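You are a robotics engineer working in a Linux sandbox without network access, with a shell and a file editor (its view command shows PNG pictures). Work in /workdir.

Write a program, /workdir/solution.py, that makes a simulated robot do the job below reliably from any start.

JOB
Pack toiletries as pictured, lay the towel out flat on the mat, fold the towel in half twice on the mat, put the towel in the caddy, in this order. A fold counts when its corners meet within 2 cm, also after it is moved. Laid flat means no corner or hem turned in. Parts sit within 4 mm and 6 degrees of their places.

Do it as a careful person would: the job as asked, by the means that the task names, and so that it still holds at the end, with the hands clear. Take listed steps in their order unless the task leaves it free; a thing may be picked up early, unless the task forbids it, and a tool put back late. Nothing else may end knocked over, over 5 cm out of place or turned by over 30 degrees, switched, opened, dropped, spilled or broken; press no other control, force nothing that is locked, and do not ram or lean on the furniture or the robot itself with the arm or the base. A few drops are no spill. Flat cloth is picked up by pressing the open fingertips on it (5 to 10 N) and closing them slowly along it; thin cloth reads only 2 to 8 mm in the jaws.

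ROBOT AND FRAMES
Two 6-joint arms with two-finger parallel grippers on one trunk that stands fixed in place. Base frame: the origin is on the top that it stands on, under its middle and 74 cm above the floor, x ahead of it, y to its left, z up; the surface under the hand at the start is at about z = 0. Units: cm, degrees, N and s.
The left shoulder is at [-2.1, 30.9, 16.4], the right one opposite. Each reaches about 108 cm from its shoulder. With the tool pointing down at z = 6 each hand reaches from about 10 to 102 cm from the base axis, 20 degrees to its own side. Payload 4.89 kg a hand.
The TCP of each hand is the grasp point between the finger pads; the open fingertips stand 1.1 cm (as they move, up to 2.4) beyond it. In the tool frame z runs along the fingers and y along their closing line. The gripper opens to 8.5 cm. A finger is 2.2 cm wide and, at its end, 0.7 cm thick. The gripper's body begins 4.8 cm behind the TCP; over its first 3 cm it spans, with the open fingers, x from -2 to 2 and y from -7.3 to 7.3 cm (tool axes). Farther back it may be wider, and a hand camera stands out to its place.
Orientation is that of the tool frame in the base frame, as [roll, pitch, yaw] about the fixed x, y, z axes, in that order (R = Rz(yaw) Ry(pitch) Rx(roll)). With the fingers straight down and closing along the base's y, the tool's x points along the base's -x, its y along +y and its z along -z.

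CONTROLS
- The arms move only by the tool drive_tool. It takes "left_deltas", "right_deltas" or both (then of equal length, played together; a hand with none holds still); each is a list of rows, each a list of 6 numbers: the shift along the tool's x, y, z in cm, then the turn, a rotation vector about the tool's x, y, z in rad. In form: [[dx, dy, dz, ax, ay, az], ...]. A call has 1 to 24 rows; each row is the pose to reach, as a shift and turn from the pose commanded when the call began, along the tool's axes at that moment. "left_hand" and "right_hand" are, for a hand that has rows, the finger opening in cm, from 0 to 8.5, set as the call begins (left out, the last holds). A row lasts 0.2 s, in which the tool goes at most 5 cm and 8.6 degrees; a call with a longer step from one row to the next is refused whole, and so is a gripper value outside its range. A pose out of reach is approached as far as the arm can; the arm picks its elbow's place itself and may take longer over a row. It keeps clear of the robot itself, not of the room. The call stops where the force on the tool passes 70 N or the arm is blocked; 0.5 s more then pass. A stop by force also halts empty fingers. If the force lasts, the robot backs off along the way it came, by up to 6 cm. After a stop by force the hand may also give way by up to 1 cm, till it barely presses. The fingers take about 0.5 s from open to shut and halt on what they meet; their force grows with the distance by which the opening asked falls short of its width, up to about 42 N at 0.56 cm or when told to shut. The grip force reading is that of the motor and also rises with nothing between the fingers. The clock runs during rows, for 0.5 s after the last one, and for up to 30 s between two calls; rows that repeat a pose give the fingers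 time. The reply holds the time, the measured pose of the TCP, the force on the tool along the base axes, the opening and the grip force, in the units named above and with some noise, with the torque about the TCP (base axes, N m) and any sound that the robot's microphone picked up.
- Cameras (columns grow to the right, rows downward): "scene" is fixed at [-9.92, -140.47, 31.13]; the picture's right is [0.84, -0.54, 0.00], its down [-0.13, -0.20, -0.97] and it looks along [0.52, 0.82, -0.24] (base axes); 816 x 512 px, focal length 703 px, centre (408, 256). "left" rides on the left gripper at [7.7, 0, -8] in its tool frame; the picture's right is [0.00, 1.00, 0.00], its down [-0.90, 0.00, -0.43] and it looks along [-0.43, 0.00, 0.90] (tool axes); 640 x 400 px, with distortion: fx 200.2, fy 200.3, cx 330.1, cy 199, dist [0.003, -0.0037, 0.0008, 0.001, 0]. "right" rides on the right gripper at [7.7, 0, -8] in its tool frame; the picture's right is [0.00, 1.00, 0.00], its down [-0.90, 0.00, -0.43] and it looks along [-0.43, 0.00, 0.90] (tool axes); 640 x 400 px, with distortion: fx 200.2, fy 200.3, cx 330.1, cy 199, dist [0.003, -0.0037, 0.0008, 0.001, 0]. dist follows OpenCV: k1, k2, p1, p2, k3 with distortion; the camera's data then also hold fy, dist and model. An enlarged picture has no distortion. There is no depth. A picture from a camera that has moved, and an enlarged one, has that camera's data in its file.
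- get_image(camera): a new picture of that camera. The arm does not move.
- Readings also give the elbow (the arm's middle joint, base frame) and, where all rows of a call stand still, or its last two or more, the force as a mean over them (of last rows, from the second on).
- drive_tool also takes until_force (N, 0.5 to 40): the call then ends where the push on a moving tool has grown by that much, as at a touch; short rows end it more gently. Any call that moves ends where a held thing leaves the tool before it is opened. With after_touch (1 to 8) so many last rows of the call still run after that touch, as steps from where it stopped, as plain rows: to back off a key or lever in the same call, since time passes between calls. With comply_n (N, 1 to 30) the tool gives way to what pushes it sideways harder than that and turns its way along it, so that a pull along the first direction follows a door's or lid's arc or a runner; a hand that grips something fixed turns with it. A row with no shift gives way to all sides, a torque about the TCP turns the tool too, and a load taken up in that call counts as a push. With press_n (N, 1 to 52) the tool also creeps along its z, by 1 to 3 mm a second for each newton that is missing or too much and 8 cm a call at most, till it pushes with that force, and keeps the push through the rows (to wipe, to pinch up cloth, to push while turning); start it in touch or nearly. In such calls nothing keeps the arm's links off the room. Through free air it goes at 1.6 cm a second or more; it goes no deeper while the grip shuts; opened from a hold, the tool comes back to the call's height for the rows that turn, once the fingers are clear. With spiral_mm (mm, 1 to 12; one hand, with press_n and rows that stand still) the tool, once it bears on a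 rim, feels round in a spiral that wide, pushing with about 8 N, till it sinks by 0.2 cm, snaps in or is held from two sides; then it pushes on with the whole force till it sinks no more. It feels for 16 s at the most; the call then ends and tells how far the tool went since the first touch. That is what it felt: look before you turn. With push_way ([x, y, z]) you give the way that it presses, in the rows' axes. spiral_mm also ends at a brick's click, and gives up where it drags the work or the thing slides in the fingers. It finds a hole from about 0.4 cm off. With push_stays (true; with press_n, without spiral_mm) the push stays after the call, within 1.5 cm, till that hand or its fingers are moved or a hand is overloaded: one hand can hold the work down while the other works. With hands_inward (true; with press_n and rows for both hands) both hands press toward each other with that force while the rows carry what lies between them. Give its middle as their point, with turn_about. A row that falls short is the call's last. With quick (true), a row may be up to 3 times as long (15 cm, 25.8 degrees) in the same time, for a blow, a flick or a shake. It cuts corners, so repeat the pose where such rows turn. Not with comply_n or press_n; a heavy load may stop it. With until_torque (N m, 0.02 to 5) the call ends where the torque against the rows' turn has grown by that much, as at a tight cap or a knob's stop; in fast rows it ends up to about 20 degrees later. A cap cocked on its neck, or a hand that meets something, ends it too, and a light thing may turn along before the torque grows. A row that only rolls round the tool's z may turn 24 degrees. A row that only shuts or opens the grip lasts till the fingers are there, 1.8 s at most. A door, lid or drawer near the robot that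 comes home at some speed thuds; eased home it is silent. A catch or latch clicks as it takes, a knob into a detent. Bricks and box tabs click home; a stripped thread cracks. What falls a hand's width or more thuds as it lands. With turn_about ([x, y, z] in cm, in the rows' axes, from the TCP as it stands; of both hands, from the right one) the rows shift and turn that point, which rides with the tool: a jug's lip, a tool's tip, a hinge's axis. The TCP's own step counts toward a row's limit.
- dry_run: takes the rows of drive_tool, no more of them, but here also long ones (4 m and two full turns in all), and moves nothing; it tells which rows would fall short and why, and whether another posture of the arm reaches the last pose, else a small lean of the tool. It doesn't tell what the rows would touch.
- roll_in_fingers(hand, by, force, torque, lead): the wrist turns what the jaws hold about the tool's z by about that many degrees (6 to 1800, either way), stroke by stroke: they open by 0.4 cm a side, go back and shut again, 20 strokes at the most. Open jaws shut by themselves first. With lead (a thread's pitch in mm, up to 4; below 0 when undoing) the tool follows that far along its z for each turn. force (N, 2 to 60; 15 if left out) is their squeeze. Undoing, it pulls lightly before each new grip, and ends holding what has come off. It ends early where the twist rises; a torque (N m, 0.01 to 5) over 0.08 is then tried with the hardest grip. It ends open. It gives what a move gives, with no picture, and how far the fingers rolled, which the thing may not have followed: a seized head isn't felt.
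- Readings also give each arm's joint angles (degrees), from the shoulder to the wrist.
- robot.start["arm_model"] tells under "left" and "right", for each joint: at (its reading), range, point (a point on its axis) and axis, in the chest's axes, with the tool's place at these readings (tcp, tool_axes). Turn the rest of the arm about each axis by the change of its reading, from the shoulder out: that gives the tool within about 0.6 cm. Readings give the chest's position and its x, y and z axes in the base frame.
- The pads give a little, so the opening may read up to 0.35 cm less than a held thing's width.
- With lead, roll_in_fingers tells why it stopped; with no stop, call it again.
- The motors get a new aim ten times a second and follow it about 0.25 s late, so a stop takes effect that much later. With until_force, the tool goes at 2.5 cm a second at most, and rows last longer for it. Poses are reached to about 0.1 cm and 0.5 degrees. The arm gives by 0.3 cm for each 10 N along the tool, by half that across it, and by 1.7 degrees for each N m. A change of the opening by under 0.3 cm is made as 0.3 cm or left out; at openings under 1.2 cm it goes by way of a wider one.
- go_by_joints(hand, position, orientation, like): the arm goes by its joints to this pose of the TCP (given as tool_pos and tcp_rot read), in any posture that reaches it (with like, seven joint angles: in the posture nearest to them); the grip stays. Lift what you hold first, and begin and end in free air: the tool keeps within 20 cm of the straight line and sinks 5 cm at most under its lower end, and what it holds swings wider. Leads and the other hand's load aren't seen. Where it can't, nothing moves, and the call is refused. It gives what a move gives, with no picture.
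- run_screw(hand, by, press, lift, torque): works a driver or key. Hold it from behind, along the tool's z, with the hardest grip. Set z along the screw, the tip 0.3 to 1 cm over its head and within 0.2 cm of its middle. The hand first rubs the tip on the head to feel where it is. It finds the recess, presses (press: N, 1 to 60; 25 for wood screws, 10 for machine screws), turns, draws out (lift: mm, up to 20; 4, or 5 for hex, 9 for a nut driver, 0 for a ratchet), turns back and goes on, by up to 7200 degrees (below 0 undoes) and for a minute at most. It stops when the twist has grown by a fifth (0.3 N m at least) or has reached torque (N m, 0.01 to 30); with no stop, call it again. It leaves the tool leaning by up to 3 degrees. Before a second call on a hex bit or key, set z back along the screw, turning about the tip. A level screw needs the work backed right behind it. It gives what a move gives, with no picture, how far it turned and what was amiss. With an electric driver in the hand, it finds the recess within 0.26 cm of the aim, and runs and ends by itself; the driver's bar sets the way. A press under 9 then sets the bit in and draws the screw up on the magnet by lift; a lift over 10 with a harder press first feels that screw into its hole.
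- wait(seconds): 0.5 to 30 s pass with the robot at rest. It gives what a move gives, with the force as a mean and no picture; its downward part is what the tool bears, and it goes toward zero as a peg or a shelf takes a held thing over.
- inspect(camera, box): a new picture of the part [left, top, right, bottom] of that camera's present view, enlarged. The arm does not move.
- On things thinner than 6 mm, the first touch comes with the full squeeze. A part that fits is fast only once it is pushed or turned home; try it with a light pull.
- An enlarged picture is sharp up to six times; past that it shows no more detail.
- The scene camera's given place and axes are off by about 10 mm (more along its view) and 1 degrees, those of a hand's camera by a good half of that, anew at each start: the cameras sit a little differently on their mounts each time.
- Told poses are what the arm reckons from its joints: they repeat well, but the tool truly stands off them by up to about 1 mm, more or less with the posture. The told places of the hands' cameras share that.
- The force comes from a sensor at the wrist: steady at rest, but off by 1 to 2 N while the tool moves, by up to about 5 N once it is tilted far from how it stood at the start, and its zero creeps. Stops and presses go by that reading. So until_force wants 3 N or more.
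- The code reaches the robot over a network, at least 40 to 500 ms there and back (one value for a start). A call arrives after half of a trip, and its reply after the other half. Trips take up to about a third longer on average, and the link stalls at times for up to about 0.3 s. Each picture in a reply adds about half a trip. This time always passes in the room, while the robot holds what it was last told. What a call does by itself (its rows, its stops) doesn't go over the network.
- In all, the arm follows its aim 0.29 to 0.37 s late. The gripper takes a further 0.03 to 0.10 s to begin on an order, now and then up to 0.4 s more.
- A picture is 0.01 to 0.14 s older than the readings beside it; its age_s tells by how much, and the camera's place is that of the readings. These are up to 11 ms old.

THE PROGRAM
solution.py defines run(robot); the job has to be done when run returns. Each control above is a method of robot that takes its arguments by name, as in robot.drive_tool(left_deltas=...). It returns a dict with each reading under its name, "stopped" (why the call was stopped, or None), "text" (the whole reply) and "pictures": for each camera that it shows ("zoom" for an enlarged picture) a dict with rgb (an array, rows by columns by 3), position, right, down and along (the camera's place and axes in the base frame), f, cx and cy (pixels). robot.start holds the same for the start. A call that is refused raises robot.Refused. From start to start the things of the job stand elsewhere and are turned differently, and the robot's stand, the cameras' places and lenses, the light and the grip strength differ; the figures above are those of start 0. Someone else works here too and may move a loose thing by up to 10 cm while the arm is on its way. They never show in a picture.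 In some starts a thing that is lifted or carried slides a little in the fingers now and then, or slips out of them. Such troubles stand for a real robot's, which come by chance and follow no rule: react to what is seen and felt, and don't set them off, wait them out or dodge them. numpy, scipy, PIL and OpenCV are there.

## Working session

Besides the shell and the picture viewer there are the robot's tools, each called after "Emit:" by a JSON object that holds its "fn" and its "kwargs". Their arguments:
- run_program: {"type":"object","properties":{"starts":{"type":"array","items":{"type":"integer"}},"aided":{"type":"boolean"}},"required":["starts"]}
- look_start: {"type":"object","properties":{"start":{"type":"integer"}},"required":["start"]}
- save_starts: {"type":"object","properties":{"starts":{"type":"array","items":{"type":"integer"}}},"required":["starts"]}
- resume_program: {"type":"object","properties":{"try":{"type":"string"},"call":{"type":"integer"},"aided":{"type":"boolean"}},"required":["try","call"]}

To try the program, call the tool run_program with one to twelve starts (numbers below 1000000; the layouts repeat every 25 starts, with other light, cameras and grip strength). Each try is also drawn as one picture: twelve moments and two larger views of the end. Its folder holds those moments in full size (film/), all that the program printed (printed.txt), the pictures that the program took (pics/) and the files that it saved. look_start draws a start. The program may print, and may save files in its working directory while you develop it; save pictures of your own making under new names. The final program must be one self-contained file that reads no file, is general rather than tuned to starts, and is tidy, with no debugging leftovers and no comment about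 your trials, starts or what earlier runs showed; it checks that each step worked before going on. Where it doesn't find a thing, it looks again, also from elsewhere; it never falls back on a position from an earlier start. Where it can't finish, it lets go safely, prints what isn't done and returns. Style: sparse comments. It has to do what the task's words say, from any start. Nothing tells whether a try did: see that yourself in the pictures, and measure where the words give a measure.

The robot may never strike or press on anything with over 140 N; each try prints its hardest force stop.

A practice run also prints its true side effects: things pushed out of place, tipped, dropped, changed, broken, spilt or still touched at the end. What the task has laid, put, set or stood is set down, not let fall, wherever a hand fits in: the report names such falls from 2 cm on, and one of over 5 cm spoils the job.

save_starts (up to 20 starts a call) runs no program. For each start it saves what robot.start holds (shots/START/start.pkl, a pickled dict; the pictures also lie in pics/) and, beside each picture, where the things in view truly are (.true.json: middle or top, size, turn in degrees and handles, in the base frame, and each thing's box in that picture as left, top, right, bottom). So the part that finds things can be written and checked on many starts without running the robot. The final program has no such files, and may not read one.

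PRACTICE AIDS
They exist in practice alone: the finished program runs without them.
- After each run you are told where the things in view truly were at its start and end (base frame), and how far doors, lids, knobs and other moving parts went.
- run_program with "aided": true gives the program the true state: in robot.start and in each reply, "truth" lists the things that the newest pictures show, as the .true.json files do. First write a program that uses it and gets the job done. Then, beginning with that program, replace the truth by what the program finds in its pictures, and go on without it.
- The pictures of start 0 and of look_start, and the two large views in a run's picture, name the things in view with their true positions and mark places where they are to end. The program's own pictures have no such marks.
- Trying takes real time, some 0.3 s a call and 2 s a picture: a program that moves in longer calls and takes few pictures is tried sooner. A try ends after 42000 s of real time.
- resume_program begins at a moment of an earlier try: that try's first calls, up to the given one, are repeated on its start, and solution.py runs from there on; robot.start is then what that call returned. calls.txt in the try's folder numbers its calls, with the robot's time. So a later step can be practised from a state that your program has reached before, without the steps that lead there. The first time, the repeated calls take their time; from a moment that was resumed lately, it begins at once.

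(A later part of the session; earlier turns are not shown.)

```bash
cd /workdir && cat src/b_vision.py src/c_pack.py
```

```text
# ---------------------------------------------------------------- things and how they are seen

@dataclass(frozen=True)
class Colour:
    """A sector of the plane of log(R/G) and log(B/G), and the channel mix that shows its edges."""
    hue: float
    spread: float
    least: float
    mix: tuple


BLUE = Colour(146, 17, 0.28, (-1, 0, 1))
GREEN = Colour(-146, 22, 0.17, (-0.6, 1, -0.4))
PINK = Colour(24, 22, 0.1, (0.55, -1, 0.45))
PURPLE = Colour(76, 30, 0.25, (0.5, -1, 0.5))
YELLOW = Colour(-82, 14, 0.5, (0.3, 0.7, -1))
TEAL = Colour(174, 11, 0.45, (-1, 1, 0))
WOOD = Colour(-58, 16, 0.19, (1, 0, -1))
GREY = Colour(115, 40, 0.0, (-1, 0, 1))
OVEREXPOSED = np.log(252)


@dataclass(eq=False)
class Thing:
    """A rigid thing as convex pieces; its origin is under its middle, x along its length."""
    name: str
    colour: Colour
    shape: list

    @property
    def size(self):
        return np.vstack(self.shape).max(0) * (2, 2, 1)


@dataclass(eq=False)
class Part(Thing):
    """The fingertips take it grip_height above its foot; its seat is given in the caddy's frame."""
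    grip_width: float
    grip_height: float
    seat: tuple
    clicks: bool = False


CADDY = Thing("caddy", BLUE, [np.vstack([block(35, 19, 3.1, 3.1, 1.2), block(34.7, 18.7, 0.3, 0.3, 1.2)])])
MAT = Thing("mat", GREY, [block(40, 55, 0.2, 0.2, 1.5)])
DISH = Part("soap dish", GREEN, [block(8.6, 5.8, 0.75, 1.05), block(7.8, 5, 0.3, 1.65, 0.5)],
            5.2, 1.25, (12.72, 3.85, 0.4))
SOAP = Part("soap", PINK, [block(6.95, 4.15, 0.1, 2.4, 0.74, 0.74)], 4.2, 1.4, (12.72, 3.85, 0.8))
LID = Part("dish lid", GREEN, [block(8.62, 5.82, 0.1, 1.95)], 5.9, 0.85, (12.72, 3.85, 1.55), clicks=True)
BOTTLE = Part("shampoo", PURPLE, [block(4.34, 2.73, 0, 8.1, 0.57, 0.57), block(1.6, 1.6, 8, 9.1, 0.8)],
              2.8, 6.2, (12.7, -5.74, 0.4))
CAP = Part("shampoo cap", YELLOW, [block(2.54, 2.54, 0, 1.58, 1.27)], 2.6, 0.4, (12.7, -5.74, 8.8), clicks=True)
PARTS = (DISH, SOAP, LID, BOTTLE, CAP)
LEAFLET_X = 55.0

# How far a fit may stray from its guess: shifts and turns along the thing's own axes.
ON_LEVEL = (5, 5, 0, 0, 0, 30)
UPRIGHT = (5, 5, 1, 0, 0, 30)
ANYHOW = (2, 2, 2, 15, 15, 30)
SLID_DOWN = (0.02, 0.05, 1, 0, 0, 0)


def colour_cast(log):
    """The tint that a camera gives to the white things in its picture."""
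    tint = log - log[..., 1:2]
    pale = (norm(tint, axis=2) < 0.25) & (log.max(2) < OVEREXPOSED)
    return np.median(tint[pale & (log[..., 1] > np.percentile(log[pale, 1], 97) - 0.3)], axis=0)


class View:
    """One picture of a hand's camera."""

    def __init__(self, arm, picture):
        self.arm, self.rgb = arm, picture["rgb"].astype(np.float32)
        self.focal, self.centre = picture["f"], np.array([picture["cx"], picture["cy"]]) - 0.5
        self.told = frame(*picture["position"])
        self.told[:3, :3] = np.transpose([picture["right"], picture["down"], picture["along"]])
        self.log = np.log(cv2.GaussianBlur(self.rgb, (0, 0), 0.8) + 6)
        if arm.cast is None:
            arm.cast = colour_cast(self.log)
        self.log -= np.where(self.log > OVEREXPOSED, np.minimum(arm.cast, 0), arm.cast)
        red, blue = self.log[..., 0] - self.log[..., 1], self.log[..., 2] - self.log[..., 1]
        self.hue, self.saturation = np.degrees(np.arctan2(blue, red)), np.hypot(red, blue)
        self.neutral = (self.saturation < 0.3) & (red - blue < 0.19)
        self.hand = self.silhouette(hand_shape(arm.opening), arm.pose)
        self.masks = {}

    @property
    def camera(self):
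        return self.told @ self.arm.mount

    def project(self, points):
        points = apply(inv(self.camera), points)
        return self.centre + self.focal * points[..., :2] / np.maximum(points[..., 2:], 0.5)

    def ground(self, pixels, z):
        """Where the rays through these pixels meet the level z."""
        camera = self.camera
        rays = (np.asarray(pixels) - self.centre) / self.focal @ camera[:3, :2].T + camera[:3, 2]
        return spot(camera) + rays * (z - camera[2, 3]) / np.minimum(rays[..., 2:], -0.05)

    def sample(self, image, points):
        pixels = self.project(points)
        return map_coordinates(image, [pixels[..., 1], pixels[..., 0]], order=1, mode="nearest")

    def silhouette(self, shape, pose):
        mask = np.zeros(self.hue.shape, np.uint8)
        for piece in shape:
            pixels = self.project(apply(pose, piece)).round().astype(np.int32)
            cv2.fillPoly(mask, [cv2.convexHull(pixels)], 1)
        return mask

    def mask(self, colour):
        if colour not in self.masks:
            mask = (abs(wrap(self.hue - colour.hue)) < colour.spread) & (self.saturation > colour.least)
            if colour is GREY:
                table = np.median(np.append(self.log[self.mask(WOOD) > 0, 0], 5))
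                mask = self.neutral & (self.log[..., 0] < table - 0.35)
            mask &= (self.log.max(2) > 3.7) & (self.hand == 0)
            self.masks[colour] = cv2.morphologyEx(mask.astype(np.uint8), cv2.MORPH_OPEN, np.ones((3, 3)))
        return self.masks[colour]

    def covering(self, thing):
        """Where other things may be in front of this one."""
        if thing is MAT:
            return cv2.morphologyEx(1 - (self.mask(GREY) | self.mask(WOOD)), cv2.MORPH_OPEN, np.ones((9, 9)))
        return np.max([self.mask(colour) for colour in {GREEN, PURPLE, YELLOW, TEAL} - {thing.colour}], 0)

    def blobs(self, colour):
        """Contour and area of each patch of a colour; the bottle's is closed over its label."""
        mask = self.mask(colour)
        if colour is PURPLE:
            _, labels = cv2.connectedComponents(mask)
            before_leaflet = self.ground(np.argwhere(mask)[:, ::-1], 0)[:, 0] < LEAFLET_X
            mask = mask & np.isin(labels, labels[mask > 0][before_leaflet])
            mask = cv2.morphologyEx(mask, cv2.MORPH_CLOSE, np.ones((35, 35)))
        contours, _ = cv2.findContours(mask, cv2.RETR_EXTERNAL, cv2.CHAIN_APPROX_NONE)
        return [(contour[:, 0], cv2.drawContours(np.zeros_like(self.hand), [contour], 0, 1, -1))
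                for contour in contours if len(contour) > 20]

    def sighting(self, thing, pose):
        """What the picture shows of a thing that stands about at this pose."""
        expected = self.silhouette(thing.shape, pose)
        return Sighting(self, thing, [(contour, area) for contour, area in self.blobs(thing.colour)
                                      if (area & expected).sum() > 0.25 * area.sum()])

    def candidates(self, thing):
        """A rough pose and a sighting for each patch on the table that has the thing's colour and size."""
        found = []
        for blob in self.blobs(thing.colour):
            points = self.ground(blob[0], min(thing.size[2], 3))[:, :2].astype(np.float32)
            (x, y), sides, yaw = cv2.minAreaRect(points)
            if 5 < x < LEAFLET_X and 0.4 * thing.size.min() < min(sides) and \
                    0.5 * thing.size[0] < max(sides) < 1.3 * norm(thing.size) + thing.size[2]:
                found.append((frame(x, y, 0, yaw + 90 * np.argmax(sides)), Sighting(self, thing, [blob])))
        return found


class Sighting:
    """The area and the free outline of one thing in one picture."""

    def __init__(self, view, thing, blobs):
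        self.view, self.thing = view, thing
        self.area = sum((area for _, area in blobs), np.zeros_like(view.hand))
        self.hidden = view.hand | view.covering(thing)
        doubtful = cv2.dilate(self.hidden, np.ones((13, 13)), borderValue=1) | (1 - view.mask(thing.colour))
        channel = cv2.GaussianBlur(view.rgb @ np.float32(thing.colour.mix), (0, 0), 1)
        outline = [sharpened(contour, channel)[doubtful[contour[:, 1], contour[:, 0]] == 0]
                   for contour, _ in blobs]
        outline = np.vstack([np.zeros((0, 2)), *outline])
        self.outline = outline[::1 + len(outline) // 200]

    def gaps(self, pose):
        """Distances in pixels from the outline seen to that of the thing at this pose."""
        hulls = [ConvexHull(self.view.project(apply(pose, piece))).equations for piece in self.thing.shape]
        return np.min([(self.outline @ hull[:, :2].T + hull[:, 2]).max(1) for hull in hulls], 0)

    def misfit(self, pose):
        return np.mean([*np.minimum(abs(self.gaps(pose)), 5), 5])

    def agreement(self, pose):
        expected, shown = self.view.silhouette(self.thing.shape, pose), self.hidden == 0
        return (expected & self.area)[shown].sum() / ((expected | self.area)[shown].sum() + 10)


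def sharpened(contour, channel):
    """Moves each point of a contour across it to where the channel falls most steeply."""
    points = gaussian_filter1d(contour.astype(float), 1, axis=0, mode="wrap")
    outward = unit(gaussian_filter1d(points, 2.5, axis=0, order=1, mode="wrap")[:, ::-1] * (-1, 1))
    steps = np.arange(-4, 4.1, 0.25)
    probes = points[:, None] + steps[:, None] * outward[:, None]
    profiles = map_coordinates(channel, [probes[..., 1], probes[..., 0]], order=1, mode="nearest")
    fall = -gaussian_filter1d(profiles, 2, axis=1, order=1, mode="nearest")
    weights = np.maximum(fall - 0.6 * fall.max(1, keepdims=True), 0) + 1e-9
    return points + outward * (weights @ steps / weights.sum(1))[:, None]


def solve(gaps, freedom):
    """The values, each within about its freedom, that close the gaps; stray gaps count little."""
    spread = np.diag(freedom)[np.flatnonzero(freedom)]
    shares = np.zeros(len(spread))
    for scale in (16, 8, 8, 4, 4, 2, 2, 1, 0.6, 0.6):
        now = gaps(shares @ spread)
        slopes = np.array([(gaps(shares @ spread + 1e-3 * step) - now) / 1e-3 for step in spread])
        weighted = slopes / (4 + 4 * (now / scale) ** 2)
        change = np.linalg.solve(weighted @ slopes.T + np.eye(len(spread)), weighted @ now + shares)
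        shares -= change / max(1, abs(change).max())
    return shares @ spread


def fit(sightings, guess, freedom):
    def gaps(values):
        return np.concatenate([sighting.gaps(guess @ offset(values)) for sighting in sightings])

    return guess @ offset(solve(gaps, freedom))


def calibrate(arm, views, poses):
    """Finds how the camera sits on the hand from several views of the same things.

    Returns the things' poses and the gap, in pixels, that is left in the worst view.
    """
    sightings = [view.sighting(thing, pose) for view in views for thing, pose in poses.items()]
    sightings = [s for s in sightings if len(s.outline) > 20]
    found = {}

    def gaps(values):
        arm.mount = offset(values)
        for k, thing in enumerate(poses, 1):
            found[thing] = poses[thing] @ offset(values[6 * k:])
        return np.concatenate([[0], *(s.gaps(found[s.thing]) for s in sightings)])

    gaps(solve(gaps, (0.7,) * 6 + ON_LEVEL * len(poses)))
    left = [[abs(s.gaps(found[s.thing])) for s in sightings if s.view is view] for view in views]
    return found, max(np.median(np.concatenate(each or [[np.inf]])) for each in left)


# ---------------------------------------------------------------- packing

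def upper_frame(part, pose):
    """A frame in the part's middle, z along its most upright axis and y across a width that the
    jaws can take, and the part's size along that frame's axes."""
    up = np.argmax(abs(pose[2, :3]))
    across = next(axis for axis in (1, 0, 2) if axis != up and part.size[axis] < 7.5)
    y, z = pose[:3, across], pose[:3, up] * np.sign(pose[2, up])
    middle = pose @ frame(z=part.size[2] / 2)
    middle[:3, :3] = np.transpose([np.cross(y, z), y, z])
    return nearest_turn(middle, -45), part.size[[3 - up - across, across, up]]


def is_hollow(view, part, pose):
    """Tells an open side, with its shaded inner walls, from a plain top."""
    middle, size = upper_frame(part, pose)
    steps = np.linspace(-1, 1, 24) * (0.32 if part is CAP else 0.43)
    grid = np.stack(np.meshgrid(steps, steps, [0.5]), -1)[:, :, 0] * size
    shade = view.sample(view.log[..., 1], apply(middle, grid))
    note("hollow", part.name, 100 * np.percentile(abs(shade - cv2.GaussianBlur(shade, (0, 0), 2)), 60))
    return np.percentile(abs(shade - cv2.GaussianBlur(shade, (0, 0), 2)), 60) > 0.025


def by_label(views, pose):
    """The bottle's pose, turned so that its label is on its -y side."""
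    side, view = max(((apply(inv(pose), spot(view.camera))[1], view) for view in views), key=lambda s: abs(s[0]))
    face = [(x, 1.4 * np.sign(side), z) for x in (-1, 0, 1) for z in (3.2, 4, 4.8)]
    labelled = view.sample(view.mask(PURPLE), apply(pose, face)).mean() < 0.5
    return pose if labelled == (side < 0) else pose @ frame(yaw=180)


def posture(part, sightings, rough):
    """The pose that explains the sightings best: upright, else leaning or lying."""
    def misfit(pose):
        return np.mean([s.misfit(pose) + 3 * max(0, 0.9 - s.agreement(pose)) for s in sightings])

    upright = min((fit(sightings, rough @ frame(z=0.4, yaw=yaw), UPRIGHT) for yaw in (0, 90)), key=misfit)
    note("upright", part.name, upright, misfit(upright))
    if misfit(upright) < 0.8:
        return upright
    guesses = [rough @ frame(0, 0, 2, yaw, *lean) @ frame(z=-part.size[2] / 2)
               for yaw in (0, 90, 180, 270) for lean in ((0, 0), (35, 0), (0, 35), (90, 0), (0, 90))]
    other = min((fit(sightings, guess, ANYHOW) for guess in guesses), key=misfit)
    note("other", other, tilt(other), misfit(other))
    if misfit(other) > 0.75 * misfit(upright) or abs(wrap(tilt(other), 180)) < {BOTTLE: 15, CAP: 45}.get(part, 4):
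        return upright
    if part is CAP:
        half = frame(z=part.size[2] / 2)
        return frame(*spot(other @ half), bearing(other[:, 2]), 90) @ inv(half)
    return other


class Packer:
    """Puts the five parts into the caddy with one hand, in the leaflet's order."""

    LOOK_HEIGHT = 14.5
    CARRY_HEIGHT = 4.6

    def __init__(self, arm):
        self.arm = arm
        self.caddy = None
        self.poses = {}
        self.handled = set()

    def run(self):
        self.find_caddy()
        for part in PARTS:
            for _ in range(16):
                try:
                    self.pack(part)
                    break
                except Setback:
                    note("SETBACK", where())
                    self.back_off()
            else:
                raise Unfinished(f"the {part.name} would not go into its place")

    def pack(self, part):
        sightings = self.find(part)
        if tilt(self.poses[part]) > 1 or self.is_cramped(part):
            self.resettle(part)
            raise Setback
        self.place(part, self.pick(part, sightings))
        expect(self.is_seated(part, self.look_down_on(spot(self.seat(part)))))

    def back_off(self):
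        if self.arm.opening > 1 and self.arm.reading("grip_force") > 8:
            self.put_down()
        self.arm.rise(max(1, self.LOOK_HEIGHT - self.arm.pose[2, 3]), step=2)

    def seat(self, part):
        return self.caddy @ frame(*part.seat, -90)

    # finding

    def find_caddy(self):
        """Finds the caddy, calibrates the hand's camera on it and notes where the parts stand."""
        arm = self.arm
        for y in (-45, -80, -15) * 2:
            arm.travel(tool(34, y, 40), 38)
            for guess, sighting in arm.look().candidates(CADDY):
                guess = fit([sighting], guess, ON_LEVEL)
                if sighting.agreement(guess) < 0.7:
                    continue
                x, y, _ = spot(guess)
                views = []
                for pose in (tool(39, y + 12, 24), tool(40, y + 10, 22, -160), tool(x + 11, y, 14.5, -90)):
                    arm.travel(pose, 22)
                    views.append(arm.look(apply(pose, (8, 0, 20))))
                    guess = fit([views[-1].sighting(CADDY, guess)], guess, ON_LEVEL)
                found, gap = calibrate(arm, views, {CADDY: guess})
                note("calibrated", gap, found[CADDY])
                if gap < 0.6:
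                    self.caddy = min((found[CADDY], found[CADDY] @ frame(yaw=180)), key=lambda pose: views[0].sample(
                        views[0].log[..., 2], apply(pose, [BOTTLE.seat]))[0])
                    for view in views[:2]:
                        self.notice(view, PARTS)
                    return
                arm.mount = np.eye(4)
        raise Unfinished("the caddy was not found")

    def follow_caddy(self, view):
        """Tells how far the caddy has moved since it was last seen."""
        before = self.caddy
        for _ in range(2):
            self.caddy = fit([view.sighting(CADDY, self.caddy)], self.caddy, ON_LEVEL)
        return norm(apply(before, DISH.seat) - apply(self.caddy, DISH.seat))

    def notice(self, view, parts):
        """Keeps the places of those parts that the picture shows standing upright."""
        for part in parts:
            for rough, sighting in view.candidates(part):
                pose = max((fit([sighting], rough @ frame(z=0.4, yaw=yaw), ON_LEVEL) for yaw in (0, 90)),
                           key=sighting.agreement)
                if sighting.agreement(pose) > 0.75 and self.may_be(part, view, pose):
                    self.poses[part] = pose

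    def may_be(self, part, view, pose):
        """The dish and its lid have one colour and size; once handled, either may have turned over."""
        if part.colour is not GREEN:
            return True
        if part not in self.handled:
            return is_hollow(view, part, pose) == (part is DISH)
        twin = self.poses.get(LID if part is DISH else DISH)
        return twin is None or apart(twin, pose) > 1 or is_hollow(view, part, pose) == (part is DISH)

    def look_down_on(self, point, aside=(0, 2)):
        x, y = np.clip(point[0] + aside[0], 31, 50), point[1] + aside[1] - CAMERA_OFFSET
        self.arm.travel(tool(x, y, self.LOOK_HEIGHT, -90))
        return self.arm.look(point)

    def whereabouts(self, part):
        """Where the part was last seen, then where its colour shows from elsewhere."""
        if part in self.poses:
            yield self.poses[part]
        y = self.caddy[1, 3]
        for lookout in (tool(38, y + 6, 26, -90), tool(40, y + 18, 28), tool(39, y, 30), tool(39, y + 38, 30),
                        tool(34, y + 14, 30, -150)):
            self.arm.travel(lookout, opening=8.5)
            view = self.arm.look(apply(lookout, (8, 0, 20)))
            self.follow_caddy(view)
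            yield from (rough for rough, _ in view.candidates(part))

    def find(self, part):
        """Measures the part's pose from two sides and returns the sightings."""
        for place in self.whereabouts(part):
            above = self.look_down_on(spot(place))
            for rough, first in sorted(above.candidates(part), key=lambda found: apart(found[0], place)):
                aside = self.look_down_on(spot(rough), (-7 if rough[0, 3] > 38 else 7, 9))
                for _, second in sorted(aside.candidates(part), key=lambda found: apart(found[0], rough))[:1]:
                    pose = posture(part, [first, second], rough)
                    if min(first.agreement(pose), second.agreement(pose)) < 0.6 or not self.may_be(part, above, pose):
                        continue
                    if part is BOTTLE:
                        pose = by_label([above, aside], pose)
                    elif abs(tilt(pose) - 90) > 40:
                        right_side_up = part is SOAP or is_hollow(above, part, pose) == (part is DISH)
                        pose = pose if right_side_up == (tilt(pose) < 90) else pose @ frame(z=part.size[2], roll=180)
                    if PARTS.index(part) < PARTS.index(BOTTLE):
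                        self.notice(aside, [BOTTLE])
                    self.poses[part] = pose
                    return [first, second]
        raise Unfinished(f"the {part.name} was not found")

    def is_seated(self, part, view):
        self.follow_caddy(view)
        seat = self.seat(part)
        seen = view.sighting(part, seat)
        pose = fit([seen], seat, ON_LEVEL)
        note("seated", part.name, spot(pose) - spot(seat), turn_between(seat, pose), seen.agreement(pose), seen.misfit(pose), self.caddy)
        return apart(pose, seat) < 0.4 and seen.agreement(pose) > 0.8 and \
            (part is CAP or norm(turn_between(seat, pose)) < 5)

    # handling

    def grasp(self, part):
        pose = nearest_turn(self.poses[part], -45)
        x, y, z = spot(pose)
        tips = tool(x, y, z + part.grip_height, -90 if part is CAP else heading(pose))
        return self.arm.within_reach(tips) @ frame(z=-tip_reach(part.grip_width))

    def is_cramped(self, part):
        """The dish's low rim gives no hold to a leaning hand."""
        return part is DISH and tilt(self.grasp(part) @ DOWN) > 2 and not self.is_in_bay(self.poses[part])

    def pick(self, part, sightings):
        """Takes hold of an upright part after a last close look; returns its pose in the tool frame."""
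        arm = self.arm
        rise = part.size[2] - part.grip_height + 1.5
        hover = shifted(self.grasp(part), z=rise)
        arm.travel(at_height(hover, self.LOOK_HEIGHT), opening=part.grip_width + 1.6)
        expect(arm.move(hover, until_force=8))
        sightings = [*sightings, arm.look(spot(self.poses[part])).sighting(part, self.poses[part])]
        pose = fit(sightings, self.poses[part], UPRIGHT)
        note("close", pose, np.array([(s.misfit(pose), s.agreement(pose)) for s in sightings]))
        expect(apart(pose, self.poses[part]) < 0.5 and sightings[-1].agreement(pose) > 0.75)
        self.poses[part] = pose
        grasp = self.grasp(part)
        self.grip(part, part.grip_width, shifted(grasp, z=rise - 0.7), grasp)
        x, _, z = apply(inv(arm.pose), spot(pose))
        squared = nearest_turn(frame(*apply(arm.pose, (x, 0, z)), heading(arm.pose)),
                               heading(pose if part is BOTTLE else arm.pose))
        return inv(arm.pose) @ squared

    def grip(self, part, width, *way):
        arm = self.arm
        self.handled.add(part)
        if not arm.move(*way, until_force=6) and apart(arm.pose, way[-1]) > 0.5:
            self.make_room(part)
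            raise Setback
        if not arm.stay(2, opening=width - 0.7) or abs(arm.opening - width) > 0.5:
            arm.stay(opening=min(8.5, width + 2.5))
            raise Setback

    def make_room(self, part):
        """A finger has landed on something: slides the part away from that side by its top."""
        arm = self.arm
        arm.stay(4, press_n=6)
        moment, across = arm.reading("moment"), arm.pose[:2, 1]
        away = across * np.sign(across @ (moment[1], -moment[0]))
        note("blocked", moment, away)
        arm.rise(4, step=1)
        middle, size = upper_frame(part, self.poses[part])
        if size[2] < 5:
            top = arm.within_reach(tool(*apply(middle, (0, 0, size[2] / 2)), heading(arm.pose)))
            top = top @ frame(z=-tip_reach(0))
            arm.move(shifted(top, z=3), opening=0, until_force=6)
            arm.move(shifted(top, z=-2), step=0.4, until_force=4)
            arm.move(shifted(arm.pose, *2.5 * away), step=0.4, press_n=3)

    def carry(self, part, held, goal, height):
        """Carries the part low over the table, on the robot's side of the standing bottle."""
        arm = self.arm
        start = arm.pose @ held
        stops = [at_height(start, max(height, start[2, 3] + 1.5)), at_height(goal, height)]
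        if BOTTLE in self.poses and BOTTLE not in self.handled and not self.is_in_bay(start):
            lane = self.poses[BOTTLE][0, 3] - 9.5
            stops[1:1] = [shifted(pose, x=min(0, lane - pose[0, 3])) for pose in stops]
        stops.append(at_height(goal, max(height, goal[2, 3])))
        stops[1:] = map(arm.within_reach, stops[1:])
        arrived = arm.move(*(pose @ inv(held) for pose in stops), step=1.6)
        self.poses[part] = at_height(arm.pose @ held, 0.4)
        expect(arrived)

    def is_in_bay(self, pose):
        x, y, _ = apply(inv(self.caddy), spot(pose))
        return -17 < x < 7.5 and abs(y) < 9

    def put_down(self):
        arm = self.arm
        arm.move(at_height(arm.pose, 0), step=0.4, until_force=4)
        arm.stay(opening=min(8.5, arm.opening + 1.6))

    def resettle(self, part):
        """Lays a leaning or lying part in the empty towel bay; from there, turns it up by a quarter."""
        arm, pose = self.arm, self.poses[part]
        middle, size = upper_frame(part, pose)
        goal = self.caddy @ frame(0.5, 3, 0.4 + size[2] / 2, -90)
        lean, height = 0, size[2] / 2 + (2 if self.is_in_bay(middle) and tilt(middle) < 8 else self.CARRY_HEIGHT)
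        if part is CAP and tilt(pose) > 135:
            middle = frame(*spot(middle), -90)
        elif tilt(middle) < 12:
            middle = frame(*spot(middle), heading(middle))
        if part is BOTTLE and middle[:3, 0] @ pose[:3, 2] < -0.7:
            goal = goal @ frame(3, yaw=150)
        elif tilt(pose) > 60 and apart(middle, goal) < 2 and norm(turn_between(middle, goal)) < 20:
            goal = self.caddy @ frame(0.5, -5, 0.4 + size[0] / 2, -90, -90)
            lean, height = 52, norm(size[::2]) / 2 + 1.5
        depth = min(size[2] / 2 - (1.3 if lean else 0.6), 2)
        grasp = middle @ DOWN @ frame(0.3 * bool(lean), 0, depth, pitch=lean)
        grasp = (grasp if lean else arm.within_reach(grasp)) @ frame(z=-tip_reach(size[1]))
        note("resettle", part.name, middle, size, lean, goal)
        arm.travel(at_height(grasp, self.LOOK_HEIGHT), opening=min(8.5, size[1] + 2))
        self.grip(part, size[1], shifted(grasp, z=3), grasp)
        self.carry(part, inv(arm.pose) @ middle, goal, height)
        self.put_down()
        arm.move(arm.pose @ frame(z=-5), step=1)

    def place(self, part, held):
        arm, clicks = self.arm, self.arm.rig.clicks
        above = max(self.CARRY_HEIGHT, part.seat[2] + 2.2) - part.seat[2]
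        for _ in range(4):
            self.carry(part, held, self.caddy @ frame(2.7, 2, self.CARRY_HEIGHT, -90), self.CARRY_HEIGHT)
            view = arm.look()
            if self.follow_caddy(view) < 1:
                break
        goal = self.seat(part) @ inv(self.slid(view, part, held))
        note("slid", spot(self.slid(view, part, held)) - spot(held), self.caddy)
        expect(arm.move(at_height(arm.pose, goal[2, 3] + above), shifted(goal, z=above), step=1.6))
        arm.move(shifted(goal, z=-0.3), step=0.3, until_force=5)
        for way in ({}, {}, {"spiral_mm": 3}):
            expect(arm.reading("grip_force") > 8)
            arm.stay(6, press_n=12, **way)
            note("press", spot(arm.pose) - spot(goal))
            if arm.rig.clicks > clicks or arm.pose[2, 3] < goal[2, 3] + 0.3 or \
                    (arm.pose @ self.slid(arm.look(), part, held))[2, 3] < part.seat[2] + 0.25:
                break
        else:
            expect(arm.rise(2.5, step=0.5))
            expect(arm.move(arm.within_reach(shifted(self.poses[part], z=above)) @ inv(held), step=1.6))
            raise Setback
        self.poses[part] = self.seat(part)
        arm.stay(opening=part.grip_width + 0.8)
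        arm.rise(part.size[2] - part.grip_height + 2.5, step=2)
        if part.clicks and arm.rig.clicks == clicks:
            self.press_home(part)

    def slid(self, view, part, held):
        """The part's pose in the tool frame, as far as it has slid down between the fingers."""
        pose = self.arm.pose @ held
        sunk = pose[2, 3] - fit([view.sighting(part, pose)], pose, SLID_DOWN)[2, 3]
        return held @ frame(z=-sunk) if sunk > 0.25 else held

    def press_home(self, part):
        arm, clicks = self.arm, self.arm.rig.clicks
        top = self.seat(part) @ frame(z=part.size[2] + tip_reach(0)) @ DOWN
        arm.stay(opening=0)
        arm.move(shifted(top, z=0.8), shifted(top, z=-0.5), step=0.3, until_force=5)
        note("top", spot(arm.pose) - spot(top))
        expect(abs(arm.pose[2, 3] - top[2, 3] - 0.2) < 0.5)
        for force in (20, 35, 52, 52):
            arm.stay(4, press_n=force)
            note("push", spot(arm.pose) - spot(top))
            if arm.rig.clicks > clicks:
                break
        home = arm.rig.clicks > clicks or arm.pose[2, 3] < top[2, 3] + 0.15
        arm.rise(4, step=2)
        expect(home)
```

```bash
cd /workdir; cat tmp/x13.py; cat tmp/go.py tmp/x7.py tmp/ids.py | cut -c1-300; cut -c1-250 tmp/state.py; cat s2.py ed.py
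```

```text
def stow(self):
    dx, dy, o = 4.8, 5.8, 7; press = (4, 7, 11)[start_id(SPY) % 3]; REL(f'before {press}', False)
    arm = self.rig.right
    self.park(self.rig.left)
    self.approach({arm: (*self.towel.corner(-1, -1) + (7, 6), 7)}, 0, o)
    x, y = self.look_closely(arm, (-1, -1)) + (dx, dy)
    self.touch({arm: (x, y)}, 2, 0, o); h = spot(arm.pose) - TW()[1]
    arm.stay(2, opening=0, press_n=press); self.lift([arm], 0.6); REL(f'pinched {arm.opening} at {h[:2].round(1)}', False)
    self.move({arm: [(x, y + 1, 6), (x, y + 12, 22)]}, 0, 0, 2.5)
    arm.travel(tool(40, self.packer.caddy[1, 3] + 22, 24))
    self.packer.follow_caddy(arm.look()); REL(f'hang {arm.opening}', False)
    B = lambda x, z, lean: self.packer.caddy @ frame(x, 6.2 - dx, z, -5, lean) @ tool(0, 0, tip_reach(0), -90)
    arm.travel(B(1, 21, -20), 24)
    expect(arm.move(B(1.8, 19, -25), B(1.8, 15.5, -25), B(-1.2, 12, -25), B(-8, 8.5, 35), B(-9.5, 6.5, 40), B(-7.5, 3.7, 25), B(-6.7, 2.7, 5), step=1.2))
    arm.stay(2, opening=8.5); arm.rise(6)
    pat(self, -8, 0.5, 5, 5)
    arm.travel(self.packer.caddy @ tool(-4, -1, 16.4, -90), opening=8.5)
    arm.look(); REL('end')
    return True
Folder.stow = stow
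def dev_run(robot):
    f = resumed(robot); note('time', robot.start['time_s'], f.mat)
    try: f.run()
    except Unfinished as e: note('UNFINISHED', e)
def dev_run(robot):
    note('start', start_id(robot))
    rig = Rig(robot)
    rig.drive({arm: arm.path(tool(*arm.pose[:2, 3], 38)) for arm in (rig.left, rig.right)})
    rig.left.travel(tool(36, 55, 40))
    p = Packer(rig.right); p.find_caddy()
    try: Folder(rig, p).run()
    except Unfinished as e: note('material UNFINISHED', e)

_IDS = {3: [58.83, -36.65, 33.85, 53.53, 16.82, 34.38], 75: [20.66, -92.88, 26.61, 47.45, -0.98, 28.99], 23: [64.99, -41.84, 32.33, 64.53, 18.35, 26.0], 8: [20.8, -91.77, 28.44, 47.44, -2.14, 28.2], 5: [50.55, -32.16, 32.12, 58.16, 15.77, 24.13], 17: [40.41, -51.33, 33.22, 46.6, -9.15, 32.61], 26: [
def start_id(robot):
    p = np.r_[robot.start['right_tool_pos'], robot.start['left_tool_pos']]
    return min(_IDS, key=lambda k: norm(p - _IDS[k]))

def resumed(robot):
    S = {383.8: [[([[1.0, 0.0002, -0.00261, -0.24405], [-0.00019, 0.99999, 0.00434, -0.17], [0.00261, -0.00434, 0.99999, -0.07196], [0.0, 0.0, 0.0, 1.0]], [0.03173351287841797, 0.0, -0.008877038955688477]), ([[0.99998, 1e-05, -0.00655, 0.84888], [2e-
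    arms, caddy, mat = S[min(S, key=lambda t: abs(t - robot.start['time_s']))]
    rig = Rig(robot)
    for arm, (m, c) in zip((rig.left, rig.right), arms): arm.mount, arm.cast = np.array(m), c and np.float32(c)
    p = Packer(rig.right); p.caddy = nearest_turn(frame(*caddy), 0)
    f = Folder(rig, p); f.mat = frame(*mat)
    f.near, f.far = (rig.left, rig.right) if f.mat[1, 3] > 2 else (rig.right, rig.left)
    f.find_mat = lambda: None
    return f
def TW(): return np.array(SPY.all['towel']['own_corners'])
# s2.py RUN: offsets (c0)(c2)(c3) from c1 in the towel's own axes (x toward fold-1 crease, y toward fold-2 crease)
import sys,glob,re,ast,numpy as np
f=lambda v:'(%.1f %.1f)'%tuple(v[:2])
def rot(e,a): a=np.radians(a); return e[:,:2]@np.array([[np.cos(a),-np.sin(a)],[np.sin(a),np.cos(a)]])
for d in sorted(glob.glob('runs/%s_*'%sys.argv[1]),key=lambda s:int(s.split('start')[1].split('_')[0])):
    out=[d.split('start')[1]+':']; prev=None; c=None; cad=None
    for l in open(d+'/log.txt'):
        m=re.match(r'(\d+) ',l)
        if m: n=m.group(1)
        if l.startswith('      = towel'): c=np.array(ast.literal_eval(l[l.index('[['):l.index(']]')+2])); top=l[l.index(']]')+2:].split()[0]
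        if l.startswith('      = caddy ['): cad=ast.literal_eval(l[l.index('['):l.index(']')+1])
        s=None
        if c is not None:
            if '# STAGE once' in l: s=f'once {f(c[3]-c[0])}{f(c[2]-c[1])}'
            m=re.search('# STAGE (twice|stowed)',l)
            if m:
                e=rot(c-c[1],dict(twice=0,stowed=90)[m.group(1)])
                s=('twice' if 'twice' in l else 'END')+f' {f(e[0])}{f(e[2])}{f(e[3])} ={max(np.linalg.norm((a-b)[:2]) for a in c for b in c):.1f} t{top}'
                if 'stowed' in l: s+=' c1'+f(c[1]-cad)
        elif re.search('STAGE (once|twice|stowed)',l): s=l.split()[2]
        if '# STAGE flat' in l: out.append('f')
        if s and s!=prev: out.append(f'@{n} '+s); prev=s
        elif s: out.append('.')
        if re.search(r'^\d+ pinch',l) and "'press_n'" in l: out.append('p'+re.search(r' o=(\S+)',l).group(1))
        if 'STAGE scooped' in l: out.append('s'+l.split()[3])
        if 'SETBACK' in l: out.append(f'SB@{n}:'+l.split()[2].split(':')[0])
        if 'UNFINISHED' in l or 'Error' in l: out.append(l.strip()[:70])
        if 'STOP' in l and 'touch' not in l: out.append(f'STOP@{n}')
        if 'out of reach' in l: out.append(f'REACH@{n}')
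        if '# TAG' in l: out.append(l.split('TAG')[1].strip())
    print(*out)
A,V,P,T,R=['/workdir/src/'+n+'.py' for n in ('a_core','b_vision','c_pack','d_towel','e_run')]
def sub(path, a, b):
    s=open(path).read(); assert s.count(a)==1,(path,a,s.count(a)); open(path,'w').write(s.replace(a,b))
def between(path, a, b, new):
    s=open(path).read(); i=s.index(a); j=s.index(b,i) if b else len(s); open(path,'w').write(s[:i]+new+s[j:])
```

```bash
cd /workdir && python3 s2.py 074 | cut -c1-260; cat lg.sh sv.sh rl.sh; cat see.py crop.py; ls runs | tail -16
```

```text
0: f f p0.41 p0.41 @58 once (-0.3 -1.3)(-0.3 -0.5) p0.78 @75 twice (-0.1 0.1)(-0.3 -0.5)(0.4 -1.0) =1.2 t3.6 s1.07 @107 END (-3.3 -1.0)(-2.8 -1.9)(-2.5 -1.7) =3.4 t5.4 c1(7.6 -2.7)
2: f f p0.41 p0.41 @57 once (-0.5 -1.6)(0.0 -0.8) p1.0 @74 twice (0.7 0.0)(0.1 -0.8)(0.9 -0.6) =1.1 t3.5 s0.88 @105 END (-1.9 -1.2)(-1.7 -2.4)(-1.9 -1.1) =2.9 t5.7 c1(7.6 -2.0)
3: f f p0.45 p0.4 @58 once (-0.4 -1.6)(-0.1 -0.9) p0.85 @77 twice (0.1 -0.6)(-0.1 -1.0)(0.4 -1.5) =1.6 t3.3 s0.93 REACH@101 SB@101:scoop @107 twice (-9.6 7.1)(0.8 -0.5)(-7.9 7.7) =12.9 t6.3 @116 twice (2.2 1.3)(0.8 -0.3)(3.4 2.4) =4.2 t3.6 @125 twice (2.0 1.3)
4: f f p0.6 p0.4 @58 once (-0.9 -1.7)(0.1 -1.4) @68 once (-0.9 -1.7)(1.5 -1.9) p0.88 @87 twice (2.2 -1.9)(1.4 -1.7)(2.2 -2.6) =3.4 t4.0 s0.92 @118 END (-2.0 -10.2)(-1.4 -9.9)(-2.1 -10.0) =10.4 t5.7 c1(-2.7 -3.5)
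6: f f p0.43 p0.6 @56 once (-0.3 -1.3)(-0.1 -0.7) p1.08 @73 twice (0.4 0.4)(-0.1 -0.7)(0.7 -0.7) =1.2 t3.3 s1.13 @105 END (-1.3 -0.0)(1.5 0.1)(-1.0 -0.5) =2.8 t5.3 c1(7.6 -4.2)
8: f f p0.4 p0.55 @58 once (-1.6 -2.7)(0.1 -0.7) p0.84 @75 twice (0.6 0.0)(0.1 -0.7)(-1.2 -0.3) =1.8 t3.7 s1.08 @106 END (-1.8 0.4)(-1.4 -0.7)(-2.8 0.3) =2.8 t5.1 c1(7.2 -4.0)
9: f f p0.44 p0.44 @60 once (-0.7 -1.6)(0.1 -0.9) p0.76 @79 twice (0.7 0.5)(0.2 -0.9)(1.2 -0.9) =1.5 t3.3 s1.28 @111 END (-1.3 0.9)(-1.3 -0.1)(-1.1 -0.0) =1.6 t5.6 c1(7.0 -5.1)
12: f f p0.48 p0.45 @58 once (-0.4 -1.6)(0.0 -1.0) p0.83 @75 twice (0.6 -0.9)(0.0 -1.0)(1.1 -1.6) =1.9 t3.3 s0.83 REACH@99 SB@99:scoop @105 twice (-12.7 14.5)(-8.4 12.9)(-12.1 13.9) =19.3 t7.6 @112 twice (-10.2 15.3)(-5.2 12.5)(-9.6 13.0) =18.4 t6.3 f STOP@128
14: f f p0.44 p0.4 @58 once (-0.2 -1.5)(-0.1 -0.7) p0.84 @77 twice (0.2 0.5)(-0.1 -0.7)(0.7 -0.5) =1.2 t3.4 s1.04 @109 END (-3.4 -0.2)(-2.5 -2.0)(-2.5 -0.8) =3.4 t5.0 c1(7.6 -2.3)
16: f f p0.65 p0.44 @58 once (-0.5 -1.4)(0.0 -1.2) @68 once (-0.5 -1.5)(0.1 -1.2) p0.68 @89 twice (1.7 -0.3)(0.2 -1.2)(1.4 -2.0) =2.4 t3.2 s1.09 REACH@113 SB@113:scoop @121 twice (-16.2 4.7)(-6.7 -3.4)(-13.9 2.7) =16.9 t5.9 @130 twice (-5.0 -5.6)(-6.3 -5.1)(-3
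19: f f p0.44 p0.64 @60 once (-0.3 -1.0)(-0.1 -0.4) p0.81 @77 twice (0.9 -0.4)(-0.1 -0.4)(1.5 -2.0) =2.5 t3.5 REACH@88 # material UNFINISHED the left arm was stopped on its way
22: f f p0.44 p0.44 @55 once (-0.5 -1.2)(-0.5 -0.6) p0.92 @72 twice (0.4 -0.1)(-0.6 -0.5)(0.4 -1.8) =1.8 t3.6 s1.12 @103 END (-3.0 -0.1)(-1.7 -0.0)(-2.6 -1.2) =3.0 t6.0 c1(7.6 -2.7)
#!/bin/bash
# lg.sh RUN FROM TO : compact log between call numbers
awk -v a=$2 -v b=$3 '/^[0-9]+ /{n=$1} /^w[0-9]+/{n=substr($1,2,3)+0} n>=a&&n<=b' runs/$1/log.txt | sed -E "s/\[.head pan[^]]*\].\]//; s/'(right|left)_hand'/h/; s/'until_force'/uf/; s/'press_n'/pn/; s/stopped in row//; s/ +/ /g; s/, /,/g; s/-?180\.0,-?0\.[01],//; s/-?179\.[89],-?0\.[01],//" | cut -c1-${4:-200}
#!/bin/bash
cd /workdir; python3 see.py $(ls runs | tail -1) "${1:-.}" ${2:-3} ${3:-500}
#!/bin/bash
cd /workdir; for d in $(ls -d runs/* | tail -${1:-1}); do echo $d; grep -E "REL|STOP|Error|Setback" $d/log.txt | grep -v touch | sed 's/  # REL //' | cut -c1-230; done
# see.py RUN_GLOB PATTERN [cols] [width]: montage of saved views -> tmp/m.jpg
import sys,glob,pickle,re,cv2
from mont import mont
fs=[f for f in sorted(glob.glob(f'runs/{sys.argv[1]}/w*.pkl')) if re.search(sys.argv[2],f.split('/')[-1])]
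cv2.imwrite('tmp/m.jpg',mont([pickle.load(open(f,'rb'))['pic']['rgb'][...,::-1] for f in fs],int(sys.argv[3]) if len(sys.argv)>3 else 4,int(sys.argv[4]) if len(sys.argv)>4 else 480,[f.split('start')[1][:-4] for f in fs])); print(len(fs))
# crop.py cols name... : top-down rectified crops of saved views (RUN_startN/wNNN) around the mat -> tmp/m.jpg
import sys
exec(open('/workdir/tmp/off.py').read())
rig=Rig(Fake); ims=[]; names=[]
for a in sys.argv[2:]:
    r,s,n=a.split(':')
    for f in sorted(glob.glob(f'/workdir/runs/{r}_start{s}/w{n}*.pkl')+glob.glob(f'/workdir/runs/{r}_start{s}_*/w{n}*.pkl')):
        v=load(f,rig.left if f.endswith('l.pkl') else rig.right); c=np.array(v.T['towel']['centre'])
        g=np.stack(np.meshgrid(np.arange(17,-17,-.1),np.arange(27,-27,-.1),[0],indexing='ij'),-1)[:,:,0]+c
        im=np.dstack([v.sample(v.rgb[...,k],g) for k in (2,1,0)]).astype(np.uint8).copy()
        ims.append(im); names.append(f.split('start')[1][:-4])
cv2.imwrite('/workdir/tmp/m.jpg',mont(ims,int(sys.argv[1]),min(540,1600//int(sys.argv[1])),names)); print(len(ims))
072_start120
073_start120
074_start0
074_start12
074_start14
074_start16
074_start19
074_start2
074_start22
074_start3
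074_start4
074_start6
074_start8
074_start9
075_start0
076_start0
```

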